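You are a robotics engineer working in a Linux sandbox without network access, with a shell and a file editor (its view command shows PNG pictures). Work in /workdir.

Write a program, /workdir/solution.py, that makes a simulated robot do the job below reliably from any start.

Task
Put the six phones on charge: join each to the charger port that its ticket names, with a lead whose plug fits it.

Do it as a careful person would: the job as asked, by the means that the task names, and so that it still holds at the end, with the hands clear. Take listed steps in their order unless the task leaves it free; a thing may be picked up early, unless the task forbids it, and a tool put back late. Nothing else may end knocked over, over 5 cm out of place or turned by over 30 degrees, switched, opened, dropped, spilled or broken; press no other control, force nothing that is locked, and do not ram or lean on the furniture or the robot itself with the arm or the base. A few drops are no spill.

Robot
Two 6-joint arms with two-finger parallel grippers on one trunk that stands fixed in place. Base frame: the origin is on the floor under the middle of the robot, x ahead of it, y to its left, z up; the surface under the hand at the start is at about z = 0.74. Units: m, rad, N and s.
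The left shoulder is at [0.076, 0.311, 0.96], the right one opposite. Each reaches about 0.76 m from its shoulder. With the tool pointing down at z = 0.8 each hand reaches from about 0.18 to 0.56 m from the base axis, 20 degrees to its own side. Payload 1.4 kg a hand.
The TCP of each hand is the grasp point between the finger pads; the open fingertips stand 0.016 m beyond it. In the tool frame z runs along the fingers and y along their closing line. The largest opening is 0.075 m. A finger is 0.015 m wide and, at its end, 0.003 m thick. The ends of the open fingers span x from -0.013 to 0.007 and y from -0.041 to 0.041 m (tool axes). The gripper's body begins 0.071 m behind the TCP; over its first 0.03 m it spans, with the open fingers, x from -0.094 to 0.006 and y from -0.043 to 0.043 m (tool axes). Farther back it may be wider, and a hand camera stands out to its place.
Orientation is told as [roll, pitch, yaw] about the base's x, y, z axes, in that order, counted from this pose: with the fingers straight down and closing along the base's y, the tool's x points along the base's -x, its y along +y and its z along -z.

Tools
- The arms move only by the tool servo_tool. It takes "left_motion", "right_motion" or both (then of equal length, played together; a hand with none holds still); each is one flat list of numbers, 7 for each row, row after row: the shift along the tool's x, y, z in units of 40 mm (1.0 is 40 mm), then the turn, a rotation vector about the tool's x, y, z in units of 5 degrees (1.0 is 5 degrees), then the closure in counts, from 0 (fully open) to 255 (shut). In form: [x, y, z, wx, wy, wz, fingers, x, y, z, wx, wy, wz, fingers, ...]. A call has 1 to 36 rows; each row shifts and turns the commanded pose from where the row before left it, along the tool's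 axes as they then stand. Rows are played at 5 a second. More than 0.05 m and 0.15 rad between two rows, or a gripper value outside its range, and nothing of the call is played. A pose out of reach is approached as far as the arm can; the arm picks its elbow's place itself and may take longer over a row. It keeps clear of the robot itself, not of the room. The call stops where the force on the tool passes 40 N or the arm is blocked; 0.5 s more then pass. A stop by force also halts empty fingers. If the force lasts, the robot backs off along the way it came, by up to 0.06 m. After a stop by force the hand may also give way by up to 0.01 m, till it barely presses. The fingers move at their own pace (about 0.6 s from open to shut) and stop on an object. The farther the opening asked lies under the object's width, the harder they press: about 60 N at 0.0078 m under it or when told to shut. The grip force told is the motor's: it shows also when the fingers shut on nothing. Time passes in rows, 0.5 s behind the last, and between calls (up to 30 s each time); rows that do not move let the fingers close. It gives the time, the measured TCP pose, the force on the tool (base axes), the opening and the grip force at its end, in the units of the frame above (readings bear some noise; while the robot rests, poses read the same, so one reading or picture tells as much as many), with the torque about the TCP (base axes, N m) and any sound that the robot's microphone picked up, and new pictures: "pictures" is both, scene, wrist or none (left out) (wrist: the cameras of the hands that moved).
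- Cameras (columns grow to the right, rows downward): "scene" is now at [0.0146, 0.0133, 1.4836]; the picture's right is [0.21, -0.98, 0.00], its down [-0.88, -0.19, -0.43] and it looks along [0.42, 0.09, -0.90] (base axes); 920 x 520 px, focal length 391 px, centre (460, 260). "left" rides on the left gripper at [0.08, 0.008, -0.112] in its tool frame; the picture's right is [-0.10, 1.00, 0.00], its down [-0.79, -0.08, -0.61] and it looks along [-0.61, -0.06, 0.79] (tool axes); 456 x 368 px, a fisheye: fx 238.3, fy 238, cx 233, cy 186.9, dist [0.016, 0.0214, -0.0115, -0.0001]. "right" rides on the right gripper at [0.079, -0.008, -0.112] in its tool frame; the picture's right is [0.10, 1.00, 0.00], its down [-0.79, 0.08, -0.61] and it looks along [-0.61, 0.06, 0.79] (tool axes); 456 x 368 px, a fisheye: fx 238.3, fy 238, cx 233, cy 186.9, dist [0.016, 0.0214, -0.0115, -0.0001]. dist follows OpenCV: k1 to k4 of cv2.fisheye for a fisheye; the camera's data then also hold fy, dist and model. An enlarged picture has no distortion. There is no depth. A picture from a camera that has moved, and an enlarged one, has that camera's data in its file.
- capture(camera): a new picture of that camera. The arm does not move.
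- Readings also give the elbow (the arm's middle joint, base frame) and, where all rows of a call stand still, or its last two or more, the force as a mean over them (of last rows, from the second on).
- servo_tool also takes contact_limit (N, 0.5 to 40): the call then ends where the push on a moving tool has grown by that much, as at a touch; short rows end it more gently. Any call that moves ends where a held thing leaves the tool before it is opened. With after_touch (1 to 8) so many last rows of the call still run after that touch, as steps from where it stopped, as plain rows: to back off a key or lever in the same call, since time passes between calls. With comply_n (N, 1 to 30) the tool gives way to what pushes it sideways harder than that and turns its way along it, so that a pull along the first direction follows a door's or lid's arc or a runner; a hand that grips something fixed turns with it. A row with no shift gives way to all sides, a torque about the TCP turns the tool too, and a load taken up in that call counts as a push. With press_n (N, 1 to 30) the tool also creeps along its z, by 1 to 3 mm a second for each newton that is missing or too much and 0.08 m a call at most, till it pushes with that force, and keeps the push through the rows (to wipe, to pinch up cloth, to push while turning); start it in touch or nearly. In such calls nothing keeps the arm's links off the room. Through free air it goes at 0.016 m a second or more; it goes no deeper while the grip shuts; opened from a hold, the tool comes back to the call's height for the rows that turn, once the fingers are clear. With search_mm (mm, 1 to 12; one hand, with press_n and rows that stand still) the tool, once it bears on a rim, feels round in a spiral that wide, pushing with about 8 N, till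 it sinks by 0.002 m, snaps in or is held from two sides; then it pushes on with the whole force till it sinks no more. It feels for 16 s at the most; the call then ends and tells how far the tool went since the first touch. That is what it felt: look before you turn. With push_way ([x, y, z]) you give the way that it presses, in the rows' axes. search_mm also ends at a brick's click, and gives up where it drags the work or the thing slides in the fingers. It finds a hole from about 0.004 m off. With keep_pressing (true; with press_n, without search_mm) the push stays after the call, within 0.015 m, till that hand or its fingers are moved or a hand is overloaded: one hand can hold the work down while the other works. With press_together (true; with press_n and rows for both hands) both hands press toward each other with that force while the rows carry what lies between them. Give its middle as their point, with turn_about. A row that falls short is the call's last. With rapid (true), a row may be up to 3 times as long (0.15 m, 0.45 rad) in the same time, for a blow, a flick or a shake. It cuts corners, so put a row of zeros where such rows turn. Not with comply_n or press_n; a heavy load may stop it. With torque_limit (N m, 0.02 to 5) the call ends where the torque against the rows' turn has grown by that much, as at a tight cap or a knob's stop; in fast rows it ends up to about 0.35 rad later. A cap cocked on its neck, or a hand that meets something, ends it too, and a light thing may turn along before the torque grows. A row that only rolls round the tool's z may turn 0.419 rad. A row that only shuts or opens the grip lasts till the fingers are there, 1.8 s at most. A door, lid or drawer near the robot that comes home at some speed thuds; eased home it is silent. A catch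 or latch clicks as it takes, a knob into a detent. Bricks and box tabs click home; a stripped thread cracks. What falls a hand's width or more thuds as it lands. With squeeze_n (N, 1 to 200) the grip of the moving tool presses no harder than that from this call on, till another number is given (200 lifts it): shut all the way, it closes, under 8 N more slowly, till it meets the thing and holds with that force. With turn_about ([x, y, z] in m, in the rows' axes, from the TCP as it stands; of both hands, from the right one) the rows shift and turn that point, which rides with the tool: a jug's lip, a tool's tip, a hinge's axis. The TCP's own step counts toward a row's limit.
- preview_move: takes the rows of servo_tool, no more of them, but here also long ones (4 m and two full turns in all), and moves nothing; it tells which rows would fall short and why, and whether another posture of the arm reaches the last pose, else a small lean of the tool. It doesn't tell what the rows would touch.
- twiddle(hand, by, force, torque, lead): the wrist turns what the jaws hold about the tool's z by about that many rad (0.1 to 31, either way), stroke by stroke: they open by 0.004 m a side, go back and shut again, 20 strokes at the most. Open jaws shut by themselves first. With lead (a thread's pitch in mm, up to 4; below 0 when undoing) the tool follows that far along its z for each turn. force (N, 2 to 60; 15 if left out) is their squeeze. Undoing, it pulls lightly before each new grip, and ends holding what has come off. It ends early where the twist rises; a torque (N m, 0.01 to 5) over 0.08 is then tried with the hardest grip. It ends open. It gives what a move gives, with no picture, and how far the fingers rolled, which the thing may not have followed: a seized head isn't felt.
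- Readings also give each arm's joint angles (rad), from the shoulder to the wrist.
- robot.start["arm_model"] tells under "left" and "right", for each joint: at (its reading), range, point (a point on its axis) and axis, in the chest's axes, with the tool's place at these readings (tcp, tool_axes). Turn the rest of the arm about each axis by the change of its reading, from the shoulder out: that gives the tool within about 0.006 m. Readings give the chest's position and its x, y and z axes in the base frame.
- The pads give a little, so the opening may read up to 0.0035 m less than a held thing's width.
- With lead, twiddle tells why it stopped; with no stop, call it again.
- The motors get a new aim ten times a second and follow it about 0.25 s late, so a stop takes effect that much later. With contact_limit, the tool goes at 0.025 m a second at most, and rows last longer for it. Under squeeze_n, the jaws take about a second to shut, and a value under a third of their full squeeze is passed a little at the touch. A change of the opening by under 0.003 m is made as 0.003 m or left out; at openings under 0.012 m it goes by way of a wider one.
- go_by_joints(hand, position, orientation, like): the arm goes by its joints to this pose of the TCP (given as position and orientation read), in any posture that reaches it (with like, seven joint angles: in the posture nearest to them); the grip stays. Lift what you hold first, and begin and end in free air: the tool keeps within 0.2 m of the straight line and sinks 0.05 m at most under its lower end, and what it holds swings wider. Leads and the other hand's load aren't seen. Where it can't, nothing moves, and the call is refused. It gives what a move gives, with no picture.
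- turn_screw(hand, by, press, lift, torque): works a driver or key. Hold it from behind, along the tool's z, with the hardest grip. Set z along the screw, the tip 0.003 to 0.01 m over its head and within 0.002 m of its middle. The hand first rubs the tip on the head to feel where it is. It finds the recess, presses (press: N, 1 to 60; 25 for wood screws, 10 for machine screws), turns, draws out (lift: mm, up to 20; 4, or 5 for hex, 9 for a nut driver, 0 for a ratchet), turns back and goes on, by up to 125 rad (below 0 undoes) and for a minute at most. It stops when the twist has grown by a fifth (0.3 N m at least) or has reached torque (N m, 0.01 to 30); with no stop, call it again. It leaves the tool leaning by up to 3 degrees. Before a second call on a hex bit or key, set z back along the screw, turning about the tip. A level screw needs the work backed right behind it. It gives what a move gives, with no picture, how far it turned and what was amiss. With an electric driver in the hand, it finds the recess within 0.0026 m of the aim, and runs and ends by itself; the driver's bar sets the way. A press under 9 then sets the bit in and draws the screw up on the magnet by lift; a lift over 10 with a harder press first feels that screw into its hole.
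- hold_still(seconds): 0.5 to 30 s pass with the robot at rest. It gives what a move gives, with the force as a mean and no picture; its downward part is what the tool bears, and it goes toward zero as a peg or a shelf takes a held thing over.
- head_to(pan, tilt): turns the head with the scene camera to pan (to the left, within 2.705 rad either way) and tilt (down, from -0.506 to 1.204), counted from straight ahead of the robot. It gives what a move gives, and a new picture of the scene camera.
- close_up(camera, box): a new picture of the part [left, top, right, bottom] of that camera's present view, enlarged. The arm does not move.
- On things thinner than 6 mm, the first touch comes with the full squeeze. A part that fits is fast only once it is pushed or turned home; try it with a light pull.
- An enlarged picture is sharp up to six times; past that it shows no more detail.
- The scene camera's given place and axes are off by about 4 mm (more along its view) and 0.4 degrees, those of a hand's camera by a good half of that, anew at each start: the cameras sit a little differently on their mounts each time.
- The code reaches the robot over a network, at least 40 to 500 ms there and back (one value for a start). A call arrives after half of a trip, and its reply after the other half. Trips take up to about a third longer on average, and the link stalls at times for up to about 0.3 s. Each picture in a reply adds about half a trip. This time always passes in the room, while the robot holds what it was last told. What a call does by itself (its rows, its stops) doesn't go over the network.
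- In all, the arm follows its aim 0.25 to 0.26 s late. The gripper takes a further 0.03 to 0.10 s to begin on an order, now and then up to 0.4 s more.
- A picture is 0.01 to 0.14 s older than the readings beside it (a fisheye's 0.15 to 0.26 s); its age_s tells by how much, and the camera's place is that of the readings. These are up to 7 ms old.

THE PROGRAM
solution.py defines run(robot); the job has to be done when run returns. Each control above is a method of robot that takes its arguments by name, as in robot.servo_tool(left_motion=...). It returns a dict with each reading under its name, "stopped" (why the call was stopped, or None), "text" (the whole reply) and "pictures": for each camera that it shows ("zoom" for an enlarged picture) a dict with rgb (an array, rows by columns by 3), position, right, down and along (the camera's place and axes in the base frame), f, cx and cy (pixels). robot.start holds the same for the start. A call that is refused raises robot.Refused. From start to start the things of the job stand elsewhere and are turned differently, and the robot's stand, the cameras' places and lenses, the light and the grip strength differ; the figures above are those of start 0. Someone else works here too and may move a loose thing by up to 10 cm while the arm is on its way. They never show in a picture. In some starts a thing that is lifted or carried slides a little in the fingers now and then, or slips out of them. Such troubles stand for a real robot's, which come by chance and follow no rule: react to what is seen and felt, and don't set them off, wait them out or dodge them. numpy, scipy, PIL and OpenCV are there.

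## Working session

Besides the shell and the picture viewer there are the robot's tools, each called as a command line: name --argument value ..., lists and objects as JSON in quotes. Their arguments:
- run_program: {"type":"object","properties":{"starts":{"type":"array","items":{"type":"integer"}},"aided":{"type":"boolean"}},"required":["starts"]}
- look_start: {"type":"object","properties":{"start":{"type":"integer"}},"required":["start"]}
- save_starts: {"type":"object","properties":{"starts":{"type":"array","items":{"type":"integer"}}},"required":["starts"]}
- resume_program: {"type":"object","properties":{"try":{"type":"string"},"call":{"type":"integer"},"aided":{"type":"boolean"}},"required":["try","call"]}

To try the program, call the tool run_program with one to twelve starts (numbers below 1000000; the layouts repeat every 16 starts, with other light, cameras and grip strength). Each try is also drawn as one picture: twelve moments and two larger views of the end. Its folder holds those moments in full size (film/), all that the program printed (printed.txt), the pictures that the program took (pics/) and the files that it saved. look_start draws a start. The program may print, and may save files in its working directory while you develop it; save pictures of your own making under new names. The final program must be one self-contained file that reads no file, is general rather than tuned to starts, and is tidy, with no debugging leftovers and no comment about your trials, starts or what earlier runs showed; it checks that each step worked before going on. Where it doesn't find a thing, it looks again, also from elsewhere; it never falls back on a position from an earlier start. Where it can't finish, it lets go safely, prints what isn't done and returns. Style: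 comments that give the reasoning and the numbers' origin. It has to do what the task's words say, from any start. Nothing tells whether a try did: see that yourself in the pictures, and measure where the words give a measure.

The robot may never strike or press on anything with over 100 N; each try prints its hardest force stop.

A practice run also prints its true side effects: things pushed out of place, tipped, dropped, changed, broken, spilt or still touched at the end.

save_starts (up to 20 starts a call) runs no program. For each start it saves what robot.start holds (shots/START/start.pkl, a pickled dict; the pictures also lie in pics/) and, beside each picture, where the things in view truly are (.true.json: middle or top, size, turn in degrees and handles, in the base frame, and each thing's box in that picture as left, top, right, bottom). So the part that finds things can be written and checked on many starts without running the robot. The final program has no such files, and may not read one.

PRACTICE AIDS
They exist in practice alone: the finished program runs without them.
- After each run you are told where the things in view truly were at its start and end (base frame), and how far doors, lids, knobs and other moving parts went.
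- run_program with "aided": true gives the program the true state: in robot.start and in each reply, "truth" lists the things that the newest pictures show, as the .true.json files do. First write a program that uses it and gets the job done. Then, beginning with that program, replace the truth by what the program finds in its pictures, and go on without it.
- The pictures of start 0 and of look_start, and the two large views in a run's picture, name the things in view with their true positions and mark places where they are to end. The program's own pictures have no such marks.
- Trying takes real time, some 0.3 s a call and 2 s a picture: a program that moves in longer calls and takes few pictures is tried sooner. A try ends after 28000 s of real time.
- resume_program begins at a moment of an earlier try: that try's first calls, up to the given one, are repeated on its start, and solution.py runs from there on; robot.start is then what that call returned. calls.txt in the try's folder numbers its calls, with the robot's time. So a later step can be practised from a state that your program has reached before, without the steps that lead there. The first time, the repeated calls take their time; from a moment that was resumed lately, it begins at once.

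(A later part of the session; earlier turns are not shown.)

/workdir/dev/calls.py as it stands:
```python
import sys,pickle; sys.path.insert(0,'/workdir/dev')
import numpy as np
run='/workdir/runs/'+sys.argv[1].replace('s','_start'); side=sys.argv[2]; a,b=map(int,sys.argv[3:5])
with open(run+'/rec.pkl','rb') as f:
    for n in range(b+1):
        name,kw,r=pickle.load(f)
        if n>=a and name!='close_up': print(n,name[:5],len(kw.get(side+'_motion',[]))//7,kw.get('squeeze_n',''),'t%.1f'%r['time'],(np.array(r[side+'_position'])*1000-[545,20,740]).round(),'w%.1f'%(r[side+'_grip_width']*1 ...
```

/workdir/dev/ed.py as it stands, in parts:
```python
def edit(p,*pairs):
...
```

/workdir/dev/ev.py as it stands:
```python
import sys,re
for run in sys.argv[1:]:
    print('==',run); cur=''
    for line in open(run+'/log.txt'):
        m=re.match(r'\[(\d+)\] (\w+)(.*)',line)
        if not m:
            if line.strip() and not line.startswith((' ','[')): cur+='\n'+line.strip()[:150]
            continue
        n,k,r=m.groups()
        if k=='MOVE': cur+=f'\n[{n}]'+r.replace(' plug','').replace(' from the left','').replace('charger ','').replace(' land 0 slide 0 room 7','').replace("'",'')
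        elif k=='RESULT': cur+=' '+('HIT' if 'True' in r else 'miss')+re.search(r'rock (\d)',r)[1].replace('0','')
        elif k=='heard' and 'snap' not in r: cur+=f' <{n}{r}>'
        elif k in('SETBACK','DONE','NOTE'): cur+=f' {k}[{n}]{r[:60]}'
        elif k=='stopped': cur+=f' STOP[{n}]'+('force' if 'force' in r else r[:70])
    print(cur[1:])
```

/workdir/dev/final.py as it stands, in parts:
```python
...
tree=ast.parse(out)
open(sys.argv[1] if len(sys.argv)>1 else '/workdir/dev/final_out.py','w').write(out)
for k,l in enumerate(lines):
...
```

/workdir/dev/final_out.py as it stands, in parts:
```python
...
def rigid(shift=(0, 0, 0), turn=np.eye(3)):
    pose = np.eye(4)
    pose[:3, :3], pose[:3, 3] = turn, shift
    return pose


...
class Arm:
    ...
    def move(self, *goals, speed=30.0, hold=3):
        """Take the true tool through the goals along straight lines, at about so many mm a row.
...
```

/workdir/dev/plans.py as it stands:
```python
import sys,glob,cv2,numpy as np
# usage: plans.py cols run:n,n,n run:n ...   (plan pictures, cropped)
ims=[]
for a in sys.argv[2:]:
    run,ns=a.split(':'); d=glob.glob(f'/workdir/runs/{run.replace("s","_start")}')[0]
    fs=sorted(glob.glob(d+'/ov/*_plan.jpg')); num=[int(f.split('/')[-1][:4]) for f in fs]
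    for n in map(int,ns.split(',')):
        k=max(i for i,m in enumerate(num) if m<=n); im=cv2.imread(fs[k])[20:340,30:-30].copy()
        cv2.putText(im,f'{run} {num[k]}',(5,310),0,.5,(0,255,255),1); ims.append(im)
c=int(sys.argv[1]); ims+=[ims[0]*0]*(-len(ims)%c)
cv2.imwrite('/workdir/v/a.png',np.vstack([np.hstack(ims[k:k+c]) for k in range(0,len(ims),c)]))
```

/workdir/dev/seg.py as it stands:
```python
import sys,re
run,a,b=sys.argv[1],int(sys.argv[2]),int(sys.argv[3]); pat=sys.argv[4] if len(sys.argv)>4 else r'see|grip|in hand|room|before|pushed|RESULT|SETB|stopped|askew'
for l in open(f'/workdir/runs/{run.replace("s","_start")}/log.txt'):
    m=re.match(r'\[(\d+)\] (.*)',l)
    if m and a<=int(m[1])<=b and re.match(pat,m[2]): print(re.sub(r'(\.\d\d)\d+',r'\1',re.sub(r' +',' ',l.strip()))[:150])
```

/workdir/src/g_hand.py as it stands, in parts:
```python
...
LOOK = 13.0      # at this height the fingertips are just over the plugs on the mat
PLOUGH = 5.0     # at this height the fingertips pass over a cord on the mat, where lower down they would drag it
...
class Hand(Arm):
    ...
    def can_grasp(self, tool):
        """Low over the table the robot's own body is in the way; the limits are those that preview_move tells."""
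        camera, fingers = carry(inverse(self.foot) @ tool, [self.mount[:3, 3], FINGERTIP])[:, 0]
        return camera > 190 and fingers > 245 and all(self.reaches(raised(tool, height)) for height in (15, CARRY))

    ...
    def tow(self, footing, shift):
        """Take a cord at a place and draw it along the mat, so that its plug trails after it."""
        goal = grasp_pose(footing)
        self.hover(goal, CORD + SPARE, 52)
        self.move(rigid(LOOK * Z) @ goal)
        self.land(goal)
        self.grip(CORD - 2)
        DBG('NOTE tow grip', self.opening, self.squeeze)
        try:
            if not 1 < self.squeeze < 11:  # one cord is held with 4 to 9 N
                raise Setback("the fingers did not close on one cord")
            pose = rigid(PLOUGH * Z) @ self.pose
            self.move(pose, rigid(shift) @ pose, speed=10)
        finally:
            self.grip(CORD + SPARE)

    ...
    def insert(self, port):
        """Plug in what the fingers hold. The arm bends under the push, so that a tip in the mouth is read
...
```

run_program --starts '[97,99,100,101,103,105,108,110,113,116,119,121]'

```text
start 97: the program ran to its end; ended at 776 s after 515 calls; force stops 0; side effects: none; picture: runs/048_start97/film.png
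truly, at the start (base frame, m): white lead middle [0.309, 0.044, 0.742]; white wide plug middle [0.45, 0.021, 0.744], turned -108.0 degrees; white small plug middle [0.438, -0.019, 0.744], turned -108.0 degrees; black lead middle [0.308, 0.218, 0.742]; black wide plug middle [0.422, 0.305, 0.745], turned -64.0 degrees; black pin plug middle [0.446, 0.27, 0.744], turned -62.0 degrees; yellow lead middle [0.32, -0.236, 0.743]; yellow wide plug middle [0.461, -0.241, 0.744], turned -98.0 degrees; yellow small plug middle [0.458, -0.283, 0.744], turned -100.0 degrees; teal lead middle [0.297, 0.246, 0.743]; teal wide plug middle [0.438, 0.21, 0.745], turned -115.0 degrees; teal small plug middle [0.417, 0.169, 0.744], turned -111.0 degrees; pink lead middle [0.365, 0.107, 0.743]; pink wide plug middle [0.494, 0.176, 0.744], turned -94.0 degrees; pink small plug middle [0.492, 0.134, 0.744], turned -94.0 degrees; brown lead middle [0.295, -0.193, 0.742]
truly, at the end (base frame, m): white lead middle [0.406, -0.023, 0.751]; white wide plug middle [0.531, 0.105, 0.772], turned -90.0 degrees; white small plug middle [0.531, -0.146, 0.772], turned -90.0 degrees; black lead middle [0.432, 0.149, 0.756]; black wide plug middle [0.53, 0.003, 0.772], turned -90.0 degrees; black pin plug middle [0.535, 0.272, 0.772], turned -90.0 degrees; yellow lead middle [0.399, -0.132, 0.752]; yellow wide plug middle [0.53, -0.031, 0.772], turned -90.0 degrees; yellow small plug middle [0.531, -0.234, 0.772], turned -90.0 degrees; teal lead middle [0.431, 0.205, 0.76]; teal wide plug middle [0.53, 0.071, 0.772], turned -90.0 degrees; teal small plug middle [0.531, 0.359, 0.772], turned -88.0 degrees; pink lead middle [0.426, 0.055, 0.754]; pink wide plug middle [0.53, -0.065, 0.772], turned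 -91.0 degrees; pink small plug middle [0.531, 0.186, 0.771], turned -90.0 degrees; brown lead middle [0.43, -0.144, 0.754]
T 729

start 99: the program ran to its end; ended at 1036 s after 569 calls; force stops 0; side effects: none; picture: runs/048_start99/film.png
truly, at the start (base frame, m): white lead middle [0.354, 0.02, 0.744]; white wide plug middle [0.498, -0.008, 0.744], turned -109.0 degrees; white small plug middle [0.477, -0.046, 0.744], turned -106.0 degrees; black lead middle [0.358, 0.369, 0.742]; black wide plug middle [0.498, 0.394, 0.744], turned -88.0 degrees; black pin plug middle [0.504, 0.352, 0.744], turned -88.0 degrees; yellow lead middle [0.301, -0.305, 0.742]; yellow wide plug middle [0.407, -0.209, 0.744], turned -56.0 degrees; yellow small plug middle [0.431, -0.244, 0.744], turned -56.0 degrees; teal lead middle [0.331, 0.234, 0.742]; teal wide plug middle [0.469, 0.198, 0.744], turned -113.0 degrees; teal small plug middle [0.453, 0.159, 0.744], turned -113.0 degrees; pink lead middle [0.296, 0.034, 0.743]; pink wide plug middle [0.428, 0.087, 0.744], turned -77.0 degrees; pink small plug middle [0.44, 0.049, 0.744], turned -76.0 degrees; brown lead middle [0.261, -0.032, 0.742]
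truly, at the end (base frame, m): white lead middle [0.425, -0.009, 0.754]; white wide plug middle [0.531, 0.105, 0.772], turned -90.0 degrees; white small plug middle [0.532, -0.146, 0.772], turned -91.0 degrees; black lead middle [0.442, 0.15, 0.756]; black wide plug middle [0.53, 0.003, 0.772], turned -91.0 degrees; black pin plug middle [0.535, 0.272, 0.772], turned -90.0 degrees; yellow lead middle [0.4, -0.135, 0.751]; yellow wide plug middle [0.53, -0.031, 0.772], turned -90.0 degrees; yellow small plug middle [0.531, -0.234, 0.772], turned -90.0 degrees; teal lead middle [0.435, 0.209, 0.754]; teal wide plug middle [0.531, 0.071, 0.772], turned -90.0 degrees; teal small plug middle [0.532, 0.36, 0.772], turned -90.0 degrees; pink lead middle [0.455, 0.01, 0.76]; pink wide plug middle [0.53, -0.065, 0.772], turned -90.0 degrees; pink small plug middle [0.532, 0.185, 0.772], turned -89.0 degrees; brown lead middle [0.46, -0.113, 0.76]
T 947

start 100: the program ran to its end; ended at 890 s after 557 calls; force stops 0; side effects: none; picture: runs/048_start100/film.png
truly, at the start (base frame, m): white lead middle [0.309, -0.064, 0.742]; white wide plug middle [0.451, -0.047, 0.744], turned -92.0 degrees; white small plug middle [0.45, -0.089, 0.744], turned -92.0 degrees; black lead middle [0.337, 0.281, 0.742]; black wide plug middle [0.479, 0.293, 0.744], turned -94.0 degrees; black pin plug middle [0.481, 0.25, 0.744], turned -94.0 degrees; yellow lead middle [0.315, -0.32, 0.742]; yellow wide plug middle [0.453, -0.284, 0.744], turned -84.0 degrees; yellow small plug middle [0.458, -0.326, 0.744], turned -84.0 degrees; teal lead middle [0.362, 0.137, 0.742]; teal wide plug middle [0.483, 0.213, 0.744], turned -66.0 degrees; teal small plug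 middle [0.501, 0.175, 0.744], turned -66.0 degrees; pink lead middle [0.294, 0.036, 0.742]; pink wide plug middle [0.434, 0.066, 0.744], turned -87.0 degrees; pink small plug middle [0.437, 0.024, 0.744], turned -87.0 degrees; brown lead middle [0.372, -0.169, 0.742]
truly, at the end (base frame, m): white lead middle [0.406, -0.018, 0.752]; white wide plug middle [0.531, 0.105, 0.772], turned -90.0 degrees; white small plug middle [0.532, -0.146, 0.772], turned -90.0 degrees; black lead middle [0.438, 0.14, 0.752]; black wide plug middle [0.53, 0.003, 0.772], turned -91.0 degrees; black pin plug middle [0.535, 0.272, 0.772], turned -90.0 degrees; yellow lead middle [0.399, -0.13, 0.752]; yellow wide plug middle [0.53, -0.031, 0.772], turned -90.0 degrees; yellow small plug middle [0.531, -0.234, 0.772], turned -90.0 degrees; teal lead middle [0.443, 0.207, 0.756]; teal wide plug middle [0.531, 0.071, 0.772], turned -90.0 degrees; teal small plug middle [0.531, 0.36, 0.772], turned -89.0 degrees; pink lead middle [0.424, 0.06, 0.751]; pink wide plug middle [0.53, -0.065, 0.772], turned -91.0 degrees; pink small plug middle [0.532, 0.185, 0.772], turned -90.0 degrees; brown lead middle [0.43, -0.142, 0.753]
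T 789

start 101: the program ran to its end; ended at 975 s after 566 calls; force stops 0; side effects: none; picture: runs/048_start101/film.png
truly, at the start (base frame, m): white lead middle [0.296, 0.008, 0.742]; white wide plug middle [0.438, 0.022, 0.744], turned -93.0 degrees; white small plug middle [0.437, -0.02, 0.744], turned -93.0 degrees; black lead middle [0.298, 0.276, 0.742]; black wide plug middle [0.416, 0.358, 0.744], turned -65.0 degrees; black pin plug middle [0.438, 0.322, 0.744], turned -63.0 degrees; yellow lead middle [0.318, -0.215, 0.743]; yellow wide plug middle [0.454, -0.248, 0.744], turned -109.0 degrees; yellow small plug middle [0.445, -0.29, 0.744], turned -114.0 degrees; teal lead middle [0.377, 0.253, 0.743]; teal wide plug middle [0.517, 0.234, 0.744], turned -103.0 degrees; teal small plug middle [0.509, 0.193, 0.744], turned -108.0 degrees; pink lead middle [0.333, 0.159, 0.742]; pink wide plug middle [0.474, 0.131, 0.744], turned -110.0 degrees; pink small plug middle [0.46, 0.091, 0.744], turned -110.0 degrees; brown lead middle [0.278, -0.153, 0.742]
truly, at the end (base frame, m): white lead middle [0.406, -0.02, 0.751]; white wide plug middle [0.531, 0.105, 0.772], turned -90.0 degrees; white small plug middle [0.532, -0.146, 0.772], turned -90.0 degrees; black lead middle [0.428, 0.143, 0.756]; black wide plug middle [0.531, 0.003, 0.772], turned -90.0 degrees; black pin plug middle [0.535, 0.272, 0.772], turned -90.0 degrees; yellow lead middle [0.4, -0.131, 0.751]; yellow wide plug middle [0.53, -0.031, 0.772], turned -90.0 degrees; yellow small plug middle [0.532, -0.234, 0.772], turned -90.0 degrees; teal lead middle [0.457, 0.212, 0.753]; teal wide plug middle [0.531, 0.071, 0.772], turned -90.0 degrees; teal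 small plug middle [0.531, 0.36, 0.772], turned -90.0 degrees; pink lead middle [0.421, 0.063, 0.754]; pink wide plug middle [0.53, -0.065, 0.772], turned -91.0 degrees; pink small plug middle [0.532, 0.186, 0.772], turned -90.0 degrees; brown lead middle [0.429, -0.142, 0.755]
T 828

start 103: the program ran to its end; ended at 1061 s after 638 calls; force stops 1, the hardest at 40 N; side effects: none; picture: runs/048_start103/film.png
truly, at the start (base frame, m): white lead middle [0.324, 0.064, 0.744]; white wide plug middle [0.455, 0.006, 0.744], turned -122.0 degrees; white small plug middle [0.433, -0.029, 0.744], turned -123.0 degrees; black lead middle [0.297, 0.249, 0.742]; black wide plug middle [0.414, 0.332, 0.744], turned -63.0 degrees; black pin plug middle [0.437, 0.297, 0.744], turned -63.0 degrees; yellow lead middle [0.317, -0.173, 0.743]; yellow wide plug middle [0.458, -0.207, 0.744], turned -112.0 degrees; yellow small plug middle [0.437, -0.247, 0.744], turned -108.0 degrees; teal lead middle [0.367, 0.109, 0.743]; teal wide plug middle [0.487, 0.187, 0.744], turned -67.0 degrees; teal small plug middle [0.505, 0.15, 0.744], turned -67.0 degrees; pink lead middle [0.311, 0.1, 0.745]; pink wide plug middle [0.447, 0.146, 0.744], turned -79.0 degrees; pink small plug middle [0.454, 0.104, 0.744], turned -78.0 degrees; brown lead middle [0.304, -0.196, 0.743]
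truly, at the end (base frame, m): white lead middle [0.433, 0.03, 0.75]; white wide plug middle [0.53, 0.105, 0.772], turned -91.0 degrees; white small plug middle [0.532, -0.146, 0.772], turned -90.0 degrees; black lead middle [0.423, 0.142, 0.751]; black wide plug middle [0.531, 0.003, 0.772], turned -90.0 degrees; black pin plug middle [0.535, 0.272, 0.772], turned -90.0 degrees; yellow lead middle [0.403, -0.115, 0.749]; yellow wide plug middle [0.53, -0.031, 0.772], turned -90.0 degrees; yellow small plug middle [0.531, -0.234, 0.772], turned -91.0 degrees; teal lead middle [0.442, 0.2, 0.755]; teal wide plug middle [0.53, 0.071, 0.772], turned -90.0 degrees; teal small plug middle [0.531, 0.359, 0.772], turned -88.0 degrees; pink lead middle [0.452, 0.1, 0.754]; pink wide plug middle [0.53, -0.065, 0.772], turned -90.0 degrees; pink small plug middle [0.531, 0.186, 0.772], turned -90.0 degrees; brown lead middle [0.437, -0.137, 0.76]
T 1029

start 105: the program ran to its end; ended at 792 s after 505 calls; force stops 0; side effects: none; picture: runs/048_start105/film.png
truly, at the start (base frame, m): white lead middle [0.313, -0.098, 0.743]; white wide plug middle [0.433, -0.012, 0.744], turned -61.0 degrees; white small plug middle [0.448, -0.06, 0.744], turned -63.0 degrees; black lead middle [0.365, 0.314, 0.742]; black wide plug middle [0.492, 0.289, 0.744], turned -89.0 degrees; black pin plug middle [0.498, 0.247, 0.744], turned -89.0 degrees; yellow lead middle [0.369, -0.37, 0.742]; yellow wide plug middle [0.486, -0.287, 0.744], turned -63.0 degrees; yellow small plug middle [0.505, -0.325, 0.744], turned -63.0 degrees; teal lead middle [0.301, 0.261, 0.742]; teal wide plug middle [0.443, 0.248, 0.744], turned -104.0 degrees; teal small plug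 middle [0.434, 0.207, 0.744], turned -104.0 degrees; pink lead middle [0.345, 0.031, 0.742]; pink wide plug middle [0.454, 0.122, 0.744], turned -59.0 degrees; pink small plug middle [0.478, 0.087, 0.744], turned -59.0 degrees; brown lead middle [0.339, -0.085, 0.743]
truly, at the end (base frame, m): white lead middle [0.481, -0.046, 0.754]; white wide plug middle [0.531, 0.105, 0.772], turned -89.0 degrees; white small plug middle [0.531, -0.146, 0.772], turned -90.0 degrees; black lead middle [0.461, 0.176, 0.76]; black wide plug middle [0.53, 0.003, 0.772], turned -90.0 degrees; black pin plug middle [0.535, 0.272, 0.772], turned -90.0 degrees; yellow lead middle [0.421, -0.134, 0.756]; yellow wide plug middle [0.531, -0.031, 0.772], turned -90.0 degrees; yellow small plug middle [0.531, -0.234, 0.772], turned -91.0 degrees; teal lead middle [0.432, 0.215, 0.755]; teal wide plug middle [0.53, 0.071, 0.772], turned -90.0 degrees; teal small plug middle [0.532, 0.36, 0.772], turned -90.0 degrees; pink lead middle [0.424, 0.061, 0.751]; pink wide plug middle [0.53, -0.065, 0.772], turned -91.0 degrees; pink small plug middle [0.532, 0.186, 0.772], turned -90.0 degrees; brown lead middle [0.479, -0.126, 0.758]
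T 745

start 108: the program ran to its end; ended at 1097 s after 569 calls; force stops 0; side effects: none; picture: runs/048_start108/film.png
truly, at the start (base frame, m): white lead middle [0.379, -0.156, 0.743]; white wide plug middle [0.505, -0.099, 0.744], turned -72.0 degrees; white small plug middle [0.519, -0.139, 0.744], turned -72.0 degrees; black lead middle [0.33, 0.277, 0.742]; black wide plug middle [0.461, 0.33, 0.744], turned -77.0 degrees; black pin plug middle [0.478, 0.292, 0.744], turned -76.0 degrees; yellow lead middle [0.368, -0.276, 0.742]; yellow wide plug middle [0.487, -0.196, 0.744], turned -65.0 degrees; yellow small plug middle [0.506, -0.234, 0.744], turned -65.0 degrees; teal lead middle [0.335, 0.224, 0.743]; teal wide plug middle [0.477, 0.209, 0.744], turned -104.0 degrees; teal small plug middle [0.468, 0.168, 0.744], turned -105.0 degrees; pink lead middle [0.344, 0.103, 0.742]; pink wide plug middle [0.486, 0.116, 0.744], turned -93.0 degrees; pink small plug middle [0.485, 0.074, 0.744], turned -93.0 degrees; brown lead middle [0.293, -0.069, 0.742]
truly, at the end (base frame, m): white lead middle [0.408, -0.019, 0.753]; white wide plug middle [0.531, 0.105, 0.772], turned -90.0 degrees; white small plug middle [0.531, -0.146, 0.772], turned -90.0 degrees; black lead middle [0.419, 0.151, 0.758]; black wide plug middle [0.531, 0.003, 0.772], turned -90.0 degrees; black pin plug middle [0.535, 0.272, 0.772], turned -90.0 degrees; yellow lead middle [0.402, -0.138, 0.751]; yellow wide plug middle [0.531, -0.031, 0.772], turned -90.0 degrees; yellow small plug middle [0.531, -0.234, 0.772], turned -90.0 degrees; teal lead middle [0.433, 0.216, 0.754]; teal wide plug middle [0.53, 0.071, 0.772], turned -91.0 degrees; teal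 small plug middle [0.531, 0.36, 0.772], turned -90.0 degrees; pink lead middle [0.423, 0.06, 0.751]; pink wide plug middle [0.53, -0.065, 0.772], turned -91.0 degrees; pink small plug middle [0.531, 0.185, 0.772], turned -90.0 degrees; brown lead middle [0.43, -0.144, 0.756]
T 871

start 110: the program ran to its end; ended at 721 s after 507 calls; force stops 0; side effects: none; picture: runs/048_start110/film.png
truly, at the start (base frame, m): white lead middle [0.277, -0.007, 0.742]; white wide plug middle [0.417, 0.018, 0.744], turned -88.0 degrees; white small plug middle [0.42, -0.024, 0.744], turned -88.0 degrees; black lead middle [0.276, 0.271, 0.743]; black wide plug middle [0.409, 0.336, 0.744], turned -76.0 degrees; black pin plug middle [0.415, 0.294, 0.744], turned -70.0 degrees; yellow lead middle [0.328, -0.378, 0.742]; yellow wide plug middle [0.428, -0.276, 0.744], turned -53.0 degrees; yellow small plug middle [0.454, -0.309, 0.744], turned -53.0 degrees; teal lead middle [0.31, 0.264, 0.743]; teal wide plug middle [0.435, 0.197, 0.744], turned -123.0 degrees; teal small plug middle [0.411, 0.162, 0.744], turned -128.0 degrees; pink lead middle [0.361, 0.067, 0.742]; pink wide plug middle [0.5, 0.038, 0.744], turned -110.0 degrees; pink small plug middle [0.486, -0.002, 0.744], turned -110.0 degrees; brown lead middle [0.312, -0.179, 0.742]
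truly, at the end (base frame, m): white lead middle [0.405, -0.022, 0.752]; white wide plug middle [0.531, 0.105, 0.772], turned -90.0 degrees; white small plug middle [0.531, -0.146, 0.772], turned -90.0 degrees; black lead middle [0.465, 0.146, 0.765]; black wide plug middle [0.53, 0.003, 0.772], turned -90.0 degrees; black pin plug middle [0.535, 0.272, 0.772], turned -91.0 degrees; yellow lead middle [0.401, -0.133, 0.751]; yellow wide plug middle [0.531, -0.031, 0.772], turned -90.0 degrees; yellow small plug middle [0.531, -0.234, 0.772], turned -90.0 degrees; teal lead middle [0.469, 0.197, 0.763]; teal wide plug middle [0.531, 0.071, 0.772], turned -90.0 degrees; teal small plug middle [0.532, 0.359, 0.772], turned -89.0 degrees; pink lead middle [0.425, 0.065, 0.751]; pink wide plug middle [0.531, -0.065, 0.772], turned -90.0 degrees; pink small plug middle [0.532, 0.186, 0.772], turned -90.0 degrees; brown lead middle [0.429, -0.145, 0.754]
T 721

start 113: the program ran to its end; ended at 870 s after 508 calls; force stops 0; side effects: none; picture: runs/048_start113/film.png
truly, at the start (base frame, m): white lead middle [0.309, 0.044, 0.742]; white wide plug middle [0.45, 0.021, 0.744], turned -108.0 degrees; white small plug middle [0.438, -0.019, 0.744], turned -108.0 degrees; black lead middle [0.308, 0.218, 0.742]; black wide plug middle [0.422, 0.305, 0.745], turned -64.0 degrees; black pin plug middle [0.446, 0.27, 0.744], turned -62.0 degrees; yellow lead middle [0.32, -0.236, 0.743]; yellow wide plug middle [0.461, -0.241, 0.744], turned -98.0 degrees; yellow small plug middle [0.458, -0.283, 0.744], turned -100.0 degrees; teal lead middle [0.297, 0.246, 0.743]; teal wide plug middle [0.438, 0.21, 0.745], turned -115.0 degrees; teal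 small plug middle [0.417, 0.169, 0.744], turned -111.0 degrees; pink lead middle [0.365, 0.107, 0.743]; pink wide plug middle [0.494, 0.176, 0.744], turned -94.0 degrees; pink small plug middle [0.492, 0.134, 0.744], turned -94.0 degrees; brown lead middle [0.295, -0.193, 0.742]
truly, at the end (base frame, m): white lead middle [0.406, -0.023, 0.751]; white wide plug middle [0.531, 0.105, 0.772], turned -90.0 degrees; white small plug middle [0.532, -0.146, 0.772], turned -90.0 degrees; black lead middle [0.431, 0.137, 0.752]; black wide plug middle [0.53, 0.003, 0.772], turned -91.0 degrees; black pin plug middle [0.535, 0.271, 0.772], turned -90.0 degrees; yellow lead middle [0.399, -0.132, 0.752]; yellow wide plug middle [0.53, -0.031, 0.772], turned -90.0 degrees; yellow small plug middle [0.531, -0.234, 0.772], turned -90.0 degrees; teal lead middle [0.431, 0.218, 0.753]; teal wide plug middle [0.531, 0.071, 0.772], turned -90.0 degrees; teal small plug middle [0.531, 0.36, 0.771], turned -89.0 degrees; pink lead middle [0.427, 0.055, 0.754]; pink wide plug middle [0.53, -0.065, 0.772], turned -90.0 degrees; pink small plug middle [0.531, 0.186, 0.772], turned -90.0 degrees; brown lead middle [0.43, -0.144, 0.754]
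T 742

start 116: the program ran to its end; ended at 777 s after 547 calls; force stops 0; side effects: none; picture: runs/048_start116/film.png
truly, at the start (base frame, m): white lead middle [0.309, -0.064, 0.742]; white wide plug middle [0.451, -0.047, 0.744], turned -92.0 degrees; white small plug middle [0.45, -0.089, 0.744], turned -92.0 degrees; black lead middle [0.337, 0.281, 0.742]; black wide plug middle [0.479, 0.293, 0.744], turned -94.0 degrees; black pin plug middle [0.481, 0.25, 0.744], turned -94.0 degrees; yellow lead middle [0.315, -0.32, 0.742]; yellow wide plug middle [0.453, -0.284, 0.744], turned -84.0 degrees; yellow small plug middle [0.458, -0.326, 0.744], turned -84.0 degrees; teal lead middle [0.362, 0.137, 0.742]; teal wide plug middle [0.483, 0.213, 0.744], turned -66.0 degrees; teal small plug middle [0.501, 0.175, 0.744], turned -66.0 degrees; pink lead middle [0.294, 0.036, 0.742]; pink wide plug middle [0.434, 0.066, 0.744], turned -87.0 degrees; pink small plug middle [0.437, 0.024, 0.744], turned -87.0 degrees; brown lead middle [0.372, -0.169, 0.742]
truly, at the end (base frame, m): white lead middle [0.405, -0.018, 0.752]; white wide plug middle [0.531, 0.105, 0.772], turned -90.0 degrees; white small plug middle [0.531, -0.146, 0.772], turned -90.0 degrees; black lead middle [0.438, 0.141, 0.751]; black wide plug middle [0.53, 0.003, 0.772], turned -91.0 degrees; black pin plug middle [0.535, 0.272, 0.772], turned -90.0 degrees; yellow lead middle [0.399, -0.13, 0.752]; yellow wide plug middle [0.531, -0.031, 0.772], turned -90.0 degrees; yellow small plug middle [0.531, -0.234, 0.771], turned -90.0 degrees; teal lead middle [0.442, 0.208, 0.756]; teal wide plug middle [0.53, 0.071, 0.772], turned -90.0 degrees; teal small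 plug middle [0.531, 0.36, 0.772], turned -90.0 degrees; pink lead middle [0.426, 0.06, 0.75]; pink wide plug middle [0.53, -0.065, 0.772], turned -90.0 degrees; pink small plug middle [0.532, 0.186, 0.771], turned -90.0 degrees; brown lead middle [0.43, -0.141, 0.753]
T 725

start 119: the program ran to its end; ended at 871 s after 601 calls; force stops 0; side effects: none; picture: runs/048_start119/film.png
truly, at the start (base frame, m): white lead middle [0.324, 0.064, 0.744]; white wide plug middle [0.455, 0.006, 0.744], turned -122.0 degrees; white small plug middle [0.433, -0.029, 0.744], turned -123.0 degrees; black lead middle [0.297, 0.249, 0.742]; black wide plug middle [0.414, 0.332, 0.744], turned -63.0 degrees; black pin plug middle [0.437, 0.297, 0.744], turned -63.0 degrees; yellow lead middle [0.317, -0.173, 0.743]; yellow wide plug middle [0.458, -0.207, 0.744], turned -112.0 degrees; yellow small plug middle [0.437, -0.247, 0.744], turned -108.0 degrees; teal lead middle [0.367, 0.109, 0.743]; teal wide plug middle [0.487, 0.187, 0.744], turned -67.0 degrees; teal small plug middle [0.505, 0.15, 0.744], turned -67.0 degrees; pink lead middle [0.311, 0.1, 0.745]; pink wide plug middle [0.447, 0.146, 0.744], turned -79.0 degrees; pink small plug middle [0.454, 0.104, 0.744], turned -78.0 degrees; brown lead middle [0.304, -0.196, 0.743]
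truly, at the end (base frame, m): white lead middle [0.458, -0.021, 0.757]; white wide plug middle [0.53, 0.105, 0.772], turned -90.0 degrees; white small plug middle [0.531, -0.146, 0.771], turned -92.0 degrees; black lead middle [0.418, 0.145, 0.756]; black wide plug middle [0.53, 0.003, 0.772], turned -91.0 degrees; black pin plug middle [0.535, 0.272, 0.772], turned -90.0 degrees; yellow lead middle [0.401, -0.141, 0.752]; yellow wide plug middle [0.53, -0.031, 0.772], turned -90.0 degrees; yellow small plug middle [0.531, -0.234, 0.772], turned -90.0 degrees; teal lead middle [0.477, 0.165, 0.758]; teal wide plug middle [0.53, 0.071, 0.772], turned -89.0 degrees; teal small plug middle [0.532, 0.36, 0.772], turned -89.0 degrees; pink lead middle [0.452, 0.059, 0.754]; pink wide plug middle [0.53, -0.065, 0.772], turned -90.0 degrees; pink small plug middle [0.531, 0.186, 0.772], turned -90.0 degrees; brown lead middle [0.455, -0.137, 0.767]
T 902

start 121: the program ran to its end; ended at 831 s after 496 calls; force stops 0; side effects: none; picture: runs/048_start121/film.png
truly, at the start (base frame, m): white lead middle [0.313, -0.098, 0.743]; white wide plug middle [0.433, -0.012, 0.744], turned -61.0 degrees; white small plug middle [0.448, -0.06, 0.744], turned -63.0 degrees; black lead middle [0.365, 0.314, 0.742]; black wide plug middle [0.492, 0.289, 0.744], turned -89.0 degrees; black pin plug middle [0.498, 0.247, 0.744], turned -89.0 degrees; yellow lead middle [0.369, -0.37, 0.742]; yellow wide plug middle [0.486, -0.287, 0.744], turned -63.0 degrees; yellow small plug middle [0.505, -0.325, 0.744], turned -63.0 degrees; teal lead middle [0.301, 0.261, 0.742]; teal wide plug middle [0.443, 0.248, 0.744], turned -104.0 degrees; teal small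 plug middle [0.434, 0.207, 0.744], turned -104.0 degrees; pink lead middle [0.345, 0.031, 0.742]; pink wide plug middle [0.454, 0.122, 0.744], turned -59.0 degrees; pink small plug middle [0.478, 0.087, 0.744], turned -59.0 degrees; brown lead middle [0.339, -0.085, 0.743]
truly, at the end (base frame, m): white lead middle [0.481, -0.046, 0.754]; white wide plug middle [0.531, 0.105, 0.772], turned -89.0 degrees; white small plug middle [0.531, -0.146, 0.772], turned -90.0 degrees; black lead middle [0.463, 0.164, 0.761]; black wide plug middle [0.531, 0.003, 0.772], turned -90.0 degrees; black pin plug middle [0.535, 0.271, 0.772], turned -89.0 degrees; yellow lead middle [0.421, -0.135, 0.756]; yellow wide plug middle [0.53, -0.031, 0.772], turned -89.0 degrees; yellow small plug middle [0.531, -0.234, 0.772], turned -90.0 degrees; teal lead middle [0.437, 0.217, 0.754]; teal wide plug middle [0.531, 0.071, 0.772], turned -90.0 degrees; teal small plug middle [0.531, 0.36, 0.772], turned -90.0 degrees; pink lead middle [0.424, 0.06, 0.751]; pink wide plug middle [0.531, -0.065, 0.772], turned -90.0 degrees; pink small plug middle [0.531, 0.186, 0.772], turned -89.0 degrees; brown lead middle [0.48, -0.126, 0.758]
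T 723
```

```bash
cd /workdir; python3 dev/ev.py runs/048_* | grep -E "^==|SETBACK|NOTE|STOP|miss|reseat" | cut -c1-250
```

```text
== runs/048_start100
[121] pink small [-72.   4.] 44 phone 3 [l, r] q1.50   miss HIT
[217] teal wide [-17. 180.] -49 port 2 [l] q1.13 land 0 slide 0 room -13  HOLD5/12 NOTE[217] tow left [-141.  233.] [ -9. -44.] 4 NOTE[224] tow grip 2.7 7.5
[233] teal wide [-21. 180.] -31 port 2 [l] q1.19 land 0 slide 0 room -16  HOLD5/12 NOTE[233] tow left [-49. 199.] [-38.  23.] 18 NOTE[240] tow grip 2.7 8.2
== runs/048_start101
[333] pink small [-72.  64.] 21 phone 3 [l, r] q1.50 land 0 slide 0 room -2   NOTE[333] tow left [-177.   16.] [-45.  -6.] -12 NOTE[340] tow grip 1.8 0.1 SETBACK[341] the fingers did not close on one cord
[348] pink small [-104.   75.] 46 phone 3 [l, r] q1.50 land 21 slide 0 room -1   NOTE[348] tow left [-148.   23.] [-74.  31.] 2 NOTE[355] tow grip 3.0 7.3 <356 pop> NOTE[364] lost charger port 1 white wide plug
[516] black pin [-104.  292.] 56 phone 2 [l] q1.45 land 0 slide 37 room -2   NOTE[516] tow left [-144.  233.] [-78. -16.] 12 NOTE[523] tow grip 2.7 8.2
== runs/048_start103
[424] brown wide [ -69. -118.] -24 port 3 [l, r] q0.95 land -42 slide 68 room 3   SETBACK[441] a cord is caught on the brown wide plug
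[448] brown wide [ -55. -114.] -9 port 3 [l, r] q1.01 land -3 slide 0 room -1   NOTE[448] tow right [-254. -165.] [-8. 44.] -14 STOP[455]force NOTE[455] tow grip 7.4 0.0 SETBACK[456] the fingers did not close on one cord NOTE[472] again left (array([
[481] brown wide [ -55. -113.] -10 port 3 [l, r] q1.00 land -3 slide 0 room -1   SETBACK[490] the brown wide plug is not where it was seen
[497] brown wide [ -53. -109.] -5 port 3 [l, r] q1.02 land -9 slide 0 room -1   NOTE[497] tow right [ -87. -106.] [-51. -62.] 1 STOP[504]: stopped in row 2 (right hand): the held thing left the tool; the com NOTE[504] tow grip 3.1 3.5
[548] brown pin [ -72. -103.] -56 phone 6 [l, r] q1.04 land 0 slide 36 room -2   NOTE[548] tow right [-111.  -16.] [-79.  10.] -4 NOTE[555] tow grip 3.1 7.6 <557 pop> SETBACK[557] the arm was held back NOTE[564] lost phone 4 from the left white small
== runs/048_start105
== runs/048_start108
[205] white wide [ -40. -120.] 18 port 1 [r] q1.47   NOTE[219] handed over
[383] brown pin [-132. -161.] -19 phone 6 [l, r] q1.46 land -24 slide 0 room 7   STOP[410]: stopped in row 11 (right hand): the arm was blocked; the commanded p HIT3
[420] brown wide [-116. -141.] 7 port 3 [l, r] q1.26 land -42 slide 57 room 4   SETBACK[437] a cord is caught on the brown wide plug
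[444] brown wide [-110. -135.] 21 port 3 [r] q1.21 land 21 slide 0 room 7   NOTE[444] tow right [-135. -144.] [-42. -16.] 20 NOTE[451] tow grip 2.9 6.6
== runs/048_start110
== runs/048_start113
== runs/048_start116
[196] teal wide [-17. 179.] -50 port 2 [l] q1.11 land 0 slide 0 room -15  HOLD5/12 NOTE[196] tow left [-95. 241.] [-18. -41.] 10 NOTE[203] tow grip 3.0 8.7
[212] teal wide [-21. 163.] -30 port 2 [l] q1.32 land 0 slide 0 room -25  HOLD5/12 NOTE[212] tow left [-53. 184.] [-64.  47.] 14 NOTE[219] tow grip 3.0 7.2
[301] white wide [-95. -67.] 1 port 1 [l, r] q1.32 land -18 slide 31 room 7   miss HIT
== runs/048_start119
[119] white small [-110.  -47.] -33 phone 4 [l, r] q1.48   miss HIT
[454] brown wide [ -64. -132.] -46 port 3 [l, r] q0.68 land 6 slide 0 room -2   NOTE[454] tow right [-119. -101.] [-39. -70.] 7 STOP[461]: stopped in row 2 (right hand): the held thing left the tool; the com NOTE[461] tow grip 3.1 6.5 STOP[462]: stop
[470] brown pin [ -59. -129.] -30 phone 6 [l, r] q1.34 land 18 slide 0 room 7   HIT NOTE[523] again left (array([  -9., -106.]), 90, 0.64) (array([ -9.,  NOTE[532] again right (array([  -9., -106.]), 90, 0.64) (array([ -9.,
[532] brown wide [ -9. -95.] 91 port 3 [r] q0.73 land 0 slide 0 room -27  HOLD5/-12 NOTE[532] tow right [ -28. -199.] [-80.  -8.] -14 NOTE[539] tow grip 3.1 6.4
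[548] brown wide [ -28. -129.] 71 port 3 [r] q1.49 land 0 slide 18 room -20  HOLD5/-12 NOTE[548] tow right [ -49. -183.] [-61. -52.] 11 NOTE[555] tow grip 3.1 5.7
== runs/048_start121
== runs/048_start97
[459] black wide [-68. 305.] 57 port 4 [l] q1.44 land 0 slide 10 room -1   NOTE[459] tow left [-94. 267.] [-76.  25.] 0 NOTE[466] tow grip 2.7 7.5
== runs/048_start99
[124] white small [-41. -76.] -32 phone 4 [l, r] q1.49   miss HIT
[186] pink small [-99.  59.] 18 phone 3 [l, r] q0.86 land 0 slide 29 room -2   NOTE[186] tow right [-225.  -43.] [-30. -33.] -3 STOP[193]: stopped in row 2 (right hand): the held thing left the tool; the com NOTE[193] tow grip 2.8 8.3
[512] pink small [-91.   6.] 79 phone 3 [l, r] q1.48 land 12 slide 13 room -1  HOLD0/-14 NOTE[512] tow right [-146. -162.] [ 26. -37.] -19 NOTE[519] tow grip 3.1 7.0
```

```bash
cd /workdir; python3 dev/seg.py 048s103 448 460 'MOVE|NOTE|stopped|SETBACK|down|grip|locate' | cut -c1-260; python3 dev/calls.py 048s103 right 451 456 | cut -c1-250; python3 dev/plans.py 3 048s101:333,348,364 048s103:448,548,564
```

```text
[448] MOVE brown wide plug [ -55. -114.] -9 charger port 3 ['l', 'r'] q1.01 land -3 slide 0 room -1
[448] NOTE tow right [-254. -165.] [-8. 44.] -14
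[451] locate right at [-258. -169. 50.] n 83 share 0.74 d [-0.89 -1.33 -0.84] [-0.11 -0.3 0.47] sig [1.54 1.52 1.39]
[454] down [ 5.8 0.58 -2.44 -0.14 1.21 0.11] z -0.84
[455] stopped: stopped in row 1 (right hand): the force on the tool passed its limit at 40 N (the readings are from after the stop); the commanded pos
[455] NOTE tow grip 7.4 0.0
[456] SETBACK the fingers did not close on one cord
452 servo 7  t761.5 [-266. -157.   36.] w17.8 g 0.0  
453 servo 5  t763.3 [-268. -158.   24.] w17.8 g 0.0  
454 servo 3  t764.7 [-268. -158.   24.] w17.8 g 0.0  
455 servo 2  t765.8 [-268. -158.   25.] w7.4 g 0.0  stopped in row 1 (right hand): the force on the tool passed 
456 servo 2  t767.2 [-271. -156.   25.] w18.0 g 0.1  
```

View /workdir/v/a.png

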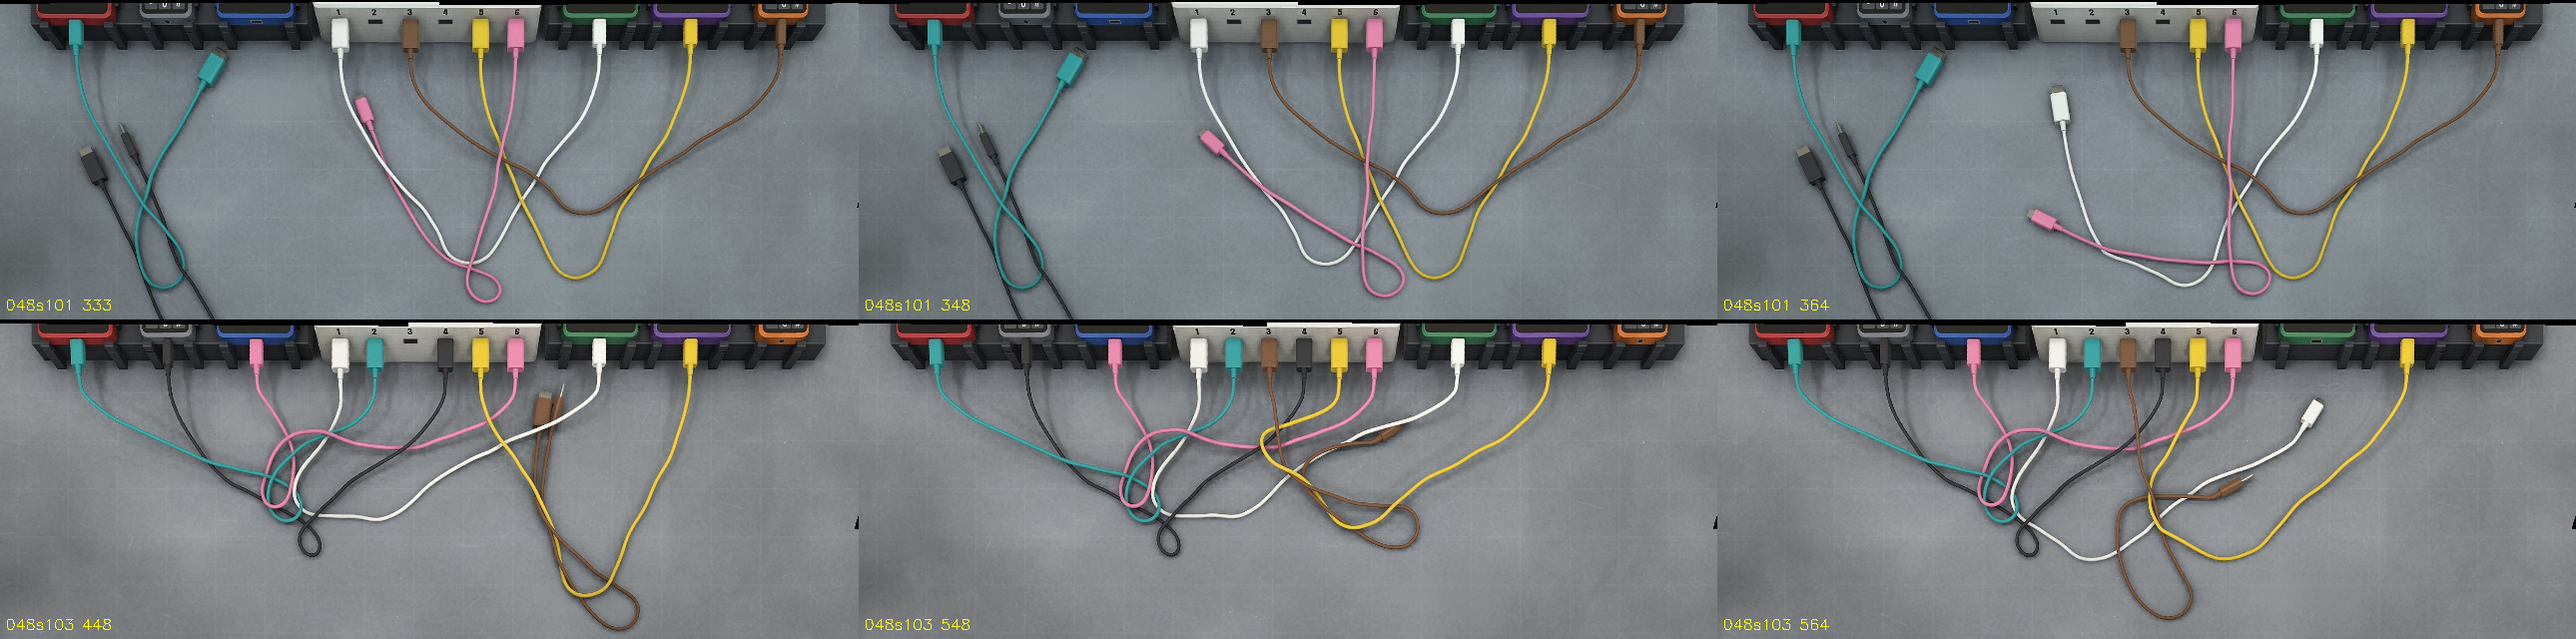

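```bash
cd /workdir; python3 dev/calls.py 048s101 left 353 358 | cut -c1-150;  python3 dev/seg.py 048s101 333 360 'MOVE|NOTE|down' | cut -c1-160; python3 dev/calls.py 048s103 right 553 558 | cut -c1-150; python3 dev/seg.py 048s103 548 560 'MOVE|NOTE|down' | cut -c1-160; grep -h "tow grip" runs/04[238]_*/log.txt | wc -l; grep -l "" /dev/null; for f in runs/04[238]_*/log.txt; do awk -v f=$f '/MOVE/{m=$0;t=0} /NOTE tow [lr]/{t=1} /heard.*pop/{print f, t?"tow":"other", substr(m,1,60)}' $f; done | cut -c6-120
```

```text
353 servo 5  t611.7 [-154.   18.   17.] w18.0 g 0.1  
354 servo 3  t613.2 [-155.   19.   17.] w17.7 g 0.0  
355 servo 2  t614.7 [-157.   21.   17.] w3.0 g 7.3  
356 servo 15  t618.5 [-226.   44.   26.] w3.0 g 7.9 pop 
357 servo 2  t620.0 [-226.   44.   26.] w18.0 g 0.1  
358 servo 2  t621.2 [-234.   43.  103.] w18.0 g 0.1  
[333] MOVE pink small plug [-72. 64.] 21 phone 3 from the left ['l', 'r'] q1.50 land 0 slide 0 room -2
[333] NOTE tow left [-177. 16.] [-45. -6.] -12
[339] down [ 0.17 -0.35 -0.99 -0.01 0.28 0.18] z 0.75
[340] NOTE tow grip 1.8 0.1
[348] MOVE pink small plug [-104. 75.] 46 phone 3 from the left ['l', 'r'] q1.50 land 21 slide 0 room -1
[348] NOTE tow left [-148. 23.] [-74. 31.] 2
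[354] down [ 0.7 -0.75 0.72 0.22 0.34 -0.14] z -0.98
[355] NOTE tow grip 3.0 7.3
553 servo 6  t920.0 [-122.    1.   25.] w17.8 g 0.1  
554 servo 3  t921.4 [-124.    1.   22.] w17.8 g 0.1  
555 servo 2  t922.8 [-124.   -0.   22.] w3.1 g 7.6  
556 servo 15  t926.6 [-184.   -4.   31.] w2.9 g 7.8  
557 servo 2  t928.0 [-195.    5.   29.] w18.0 g 0.1 pop 
558 servo 2  t929.2 [-210.   14.  114.] w18.0 g 0.1  
[548] MOVE brown pin plug [ -72. -103.] -56 phone 6 from the left ['l', 'r'] q1.04 land 0 slide 36 room -2
[548] NOTE tow right [-111. -16.] [-79. 10.] -4
[554] down [ 2. 0.97 0.48 -0.33 0.14 -0.05] z -1.42
[555] NOTE tow grip 3.1 7.6
60
048_start101/log.txt tow [348] MOVE pink small plug [-104.   75.] 46 phone 3 from the
048_start103/log.txt tow [548] MOVE brown pin plug [ -72. -103.] -56 phone 6 from the
```

```bash
cd /workdir; cat > /tmp/e1.py <<'EOF'
import sys; sys.path.insert(0,'/workdir/dev')
from ed import edit
edit('g_hand.py',
('''            pose = rigid(PLOUGH * Z) @ self.pose
            self.move(pose, rigid(shift) @ pose, speed=10)
''','''            pose = rigid(LOOK * Z) @ self.pose  # lower down the fingers would sweep other cords along
            self.move(pose, rigid(shift) @ pose, speed=10)
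'''),
('camera > 190 and fingers > 245','camera > 205 and fingers > 255'),
)
EOF
python3 /tmp/e1.py && python3 dev/build.py; cat dev/final.py; python3 dev/final.py dev/final_out.py; wc dev/final_out.py; awk 'length>120 {print FILENAME":"FNR": "length}' dev/final_out.py | wc -l; python3 -m pyflakes dev/final_out.py 2>&1 | head; which ruff flake8 pylint
```

```text
"""Build the final solution.py: the sources without their development lines."""
import glob,re,ast,sys
src=''.join(open(f).read() for f in sorted(glob.glob('/workdir/src/?_*.py')))
lines=[l for l in src.split('\n') if not re.search(r'\b(DBG|SHOW)\(',l)]
out='\n'.join(lines).rstrip('\n')+'\n'
tree=ast.parse(out)
open(sys.argv[1] if len(sys.argv)>1 else '/workdir/dev/final_out.py','w').write(out)
for k,l in enumerate(lines):
    if len(l)>120: print('long',k+1,len(l),l.strip()[:60])
loads={n.id for n in ast.walk(tree) if isinstance(n,ast.Name) and isinstance(n.ctx,ast.Load)}|{n.attr for n in ast.walk(tree) if isinstance(n,ast.Attribute) and isinstance(n.ctx,ast.Load)}
for n in ast.walk(tree):
    if isinstance(n,(ast.FunctionDef,ast.ClassDef)) and n.name not in loads and not n.name.startswith('__') and n.name!='run': print('unused def',n.name)
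    if isinstance(n,ast.alias) and (n.asname or n.name) not in loads: print('unused import',n.name)
    if isinstance(n,ast.Attribute) and isinstance(n.ctx,ast.Store) and n.attr not in loads: print('unused attr',n.attr)
    if isinstance(n,ast.Name) and isinstance(n.ctx,ast.Store) and n.id not in loads and n.id!='_': print('unused name',n.id,n.lineno)
    if isinstance(n,ast.ExceptHandler) and n.name and not any(isinstance(m,ast.Name) and m.id==n.name for m in ast.walk(n)): print('unused exception',n.name,n.lineno)
    if isinstance(n,ast.FunctionDef):
        used={m.id for m in ast.walk(n) if isinstance(m,ast.Name) and isinstance(m.ctx,ast.Load)}
        for v in {m.id for m in ast.walk(n) if isinstance(m,ast.Name) and isinstance(m.ctx,ast.Store)}|{a.arg for a in n.args.args}:
            if v not in used and v not in('_','self'): print('unused local',n.name,v)
print(len(lines),'lines')
long 622 139 inside = [find for find in {find[0]: find for find in found}
long 1043 127 plug.quality += 0.5 * score - 0.3 * ramp(self.trail(plug), 5
long 1255 122 plug.pose = rigid(port.place + X * min(plug.pose[0, 3], 0)) 
long 1289 128 top = corners(-shape.length * np.array(stretch), (0.7 - shap
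long 1530 121 """Where a limp chain of points comes to lie when its first 
long 1673 124 covered, other = map(sum, zip(*(effect(colour, todo & set(en
long 1680 122 todo, turn = frozenset(plugs), min(self.tries[port] // 6 for
long 1833 125 empty = [port for ports in self.leads.values() for port in p
1852 lines
  1851  12923 101176 dev/final_out.py
8
python3.13: No module named pyflakeswhich: no ruff in (/usr/local/sbin:/usr/local/bin:/usr/sbin:/usr/bin:/sbin:/bin)
which: no flake8 in (/usr/local/sbin:/usr/local/bin:/usr/sbin:/usr/bin:/sbin:/bin)
which: no pylint in (/usr/local/sbin:/usr/local/bin:/usr/sbin:/usr/bin:/sbin:/bin)
```

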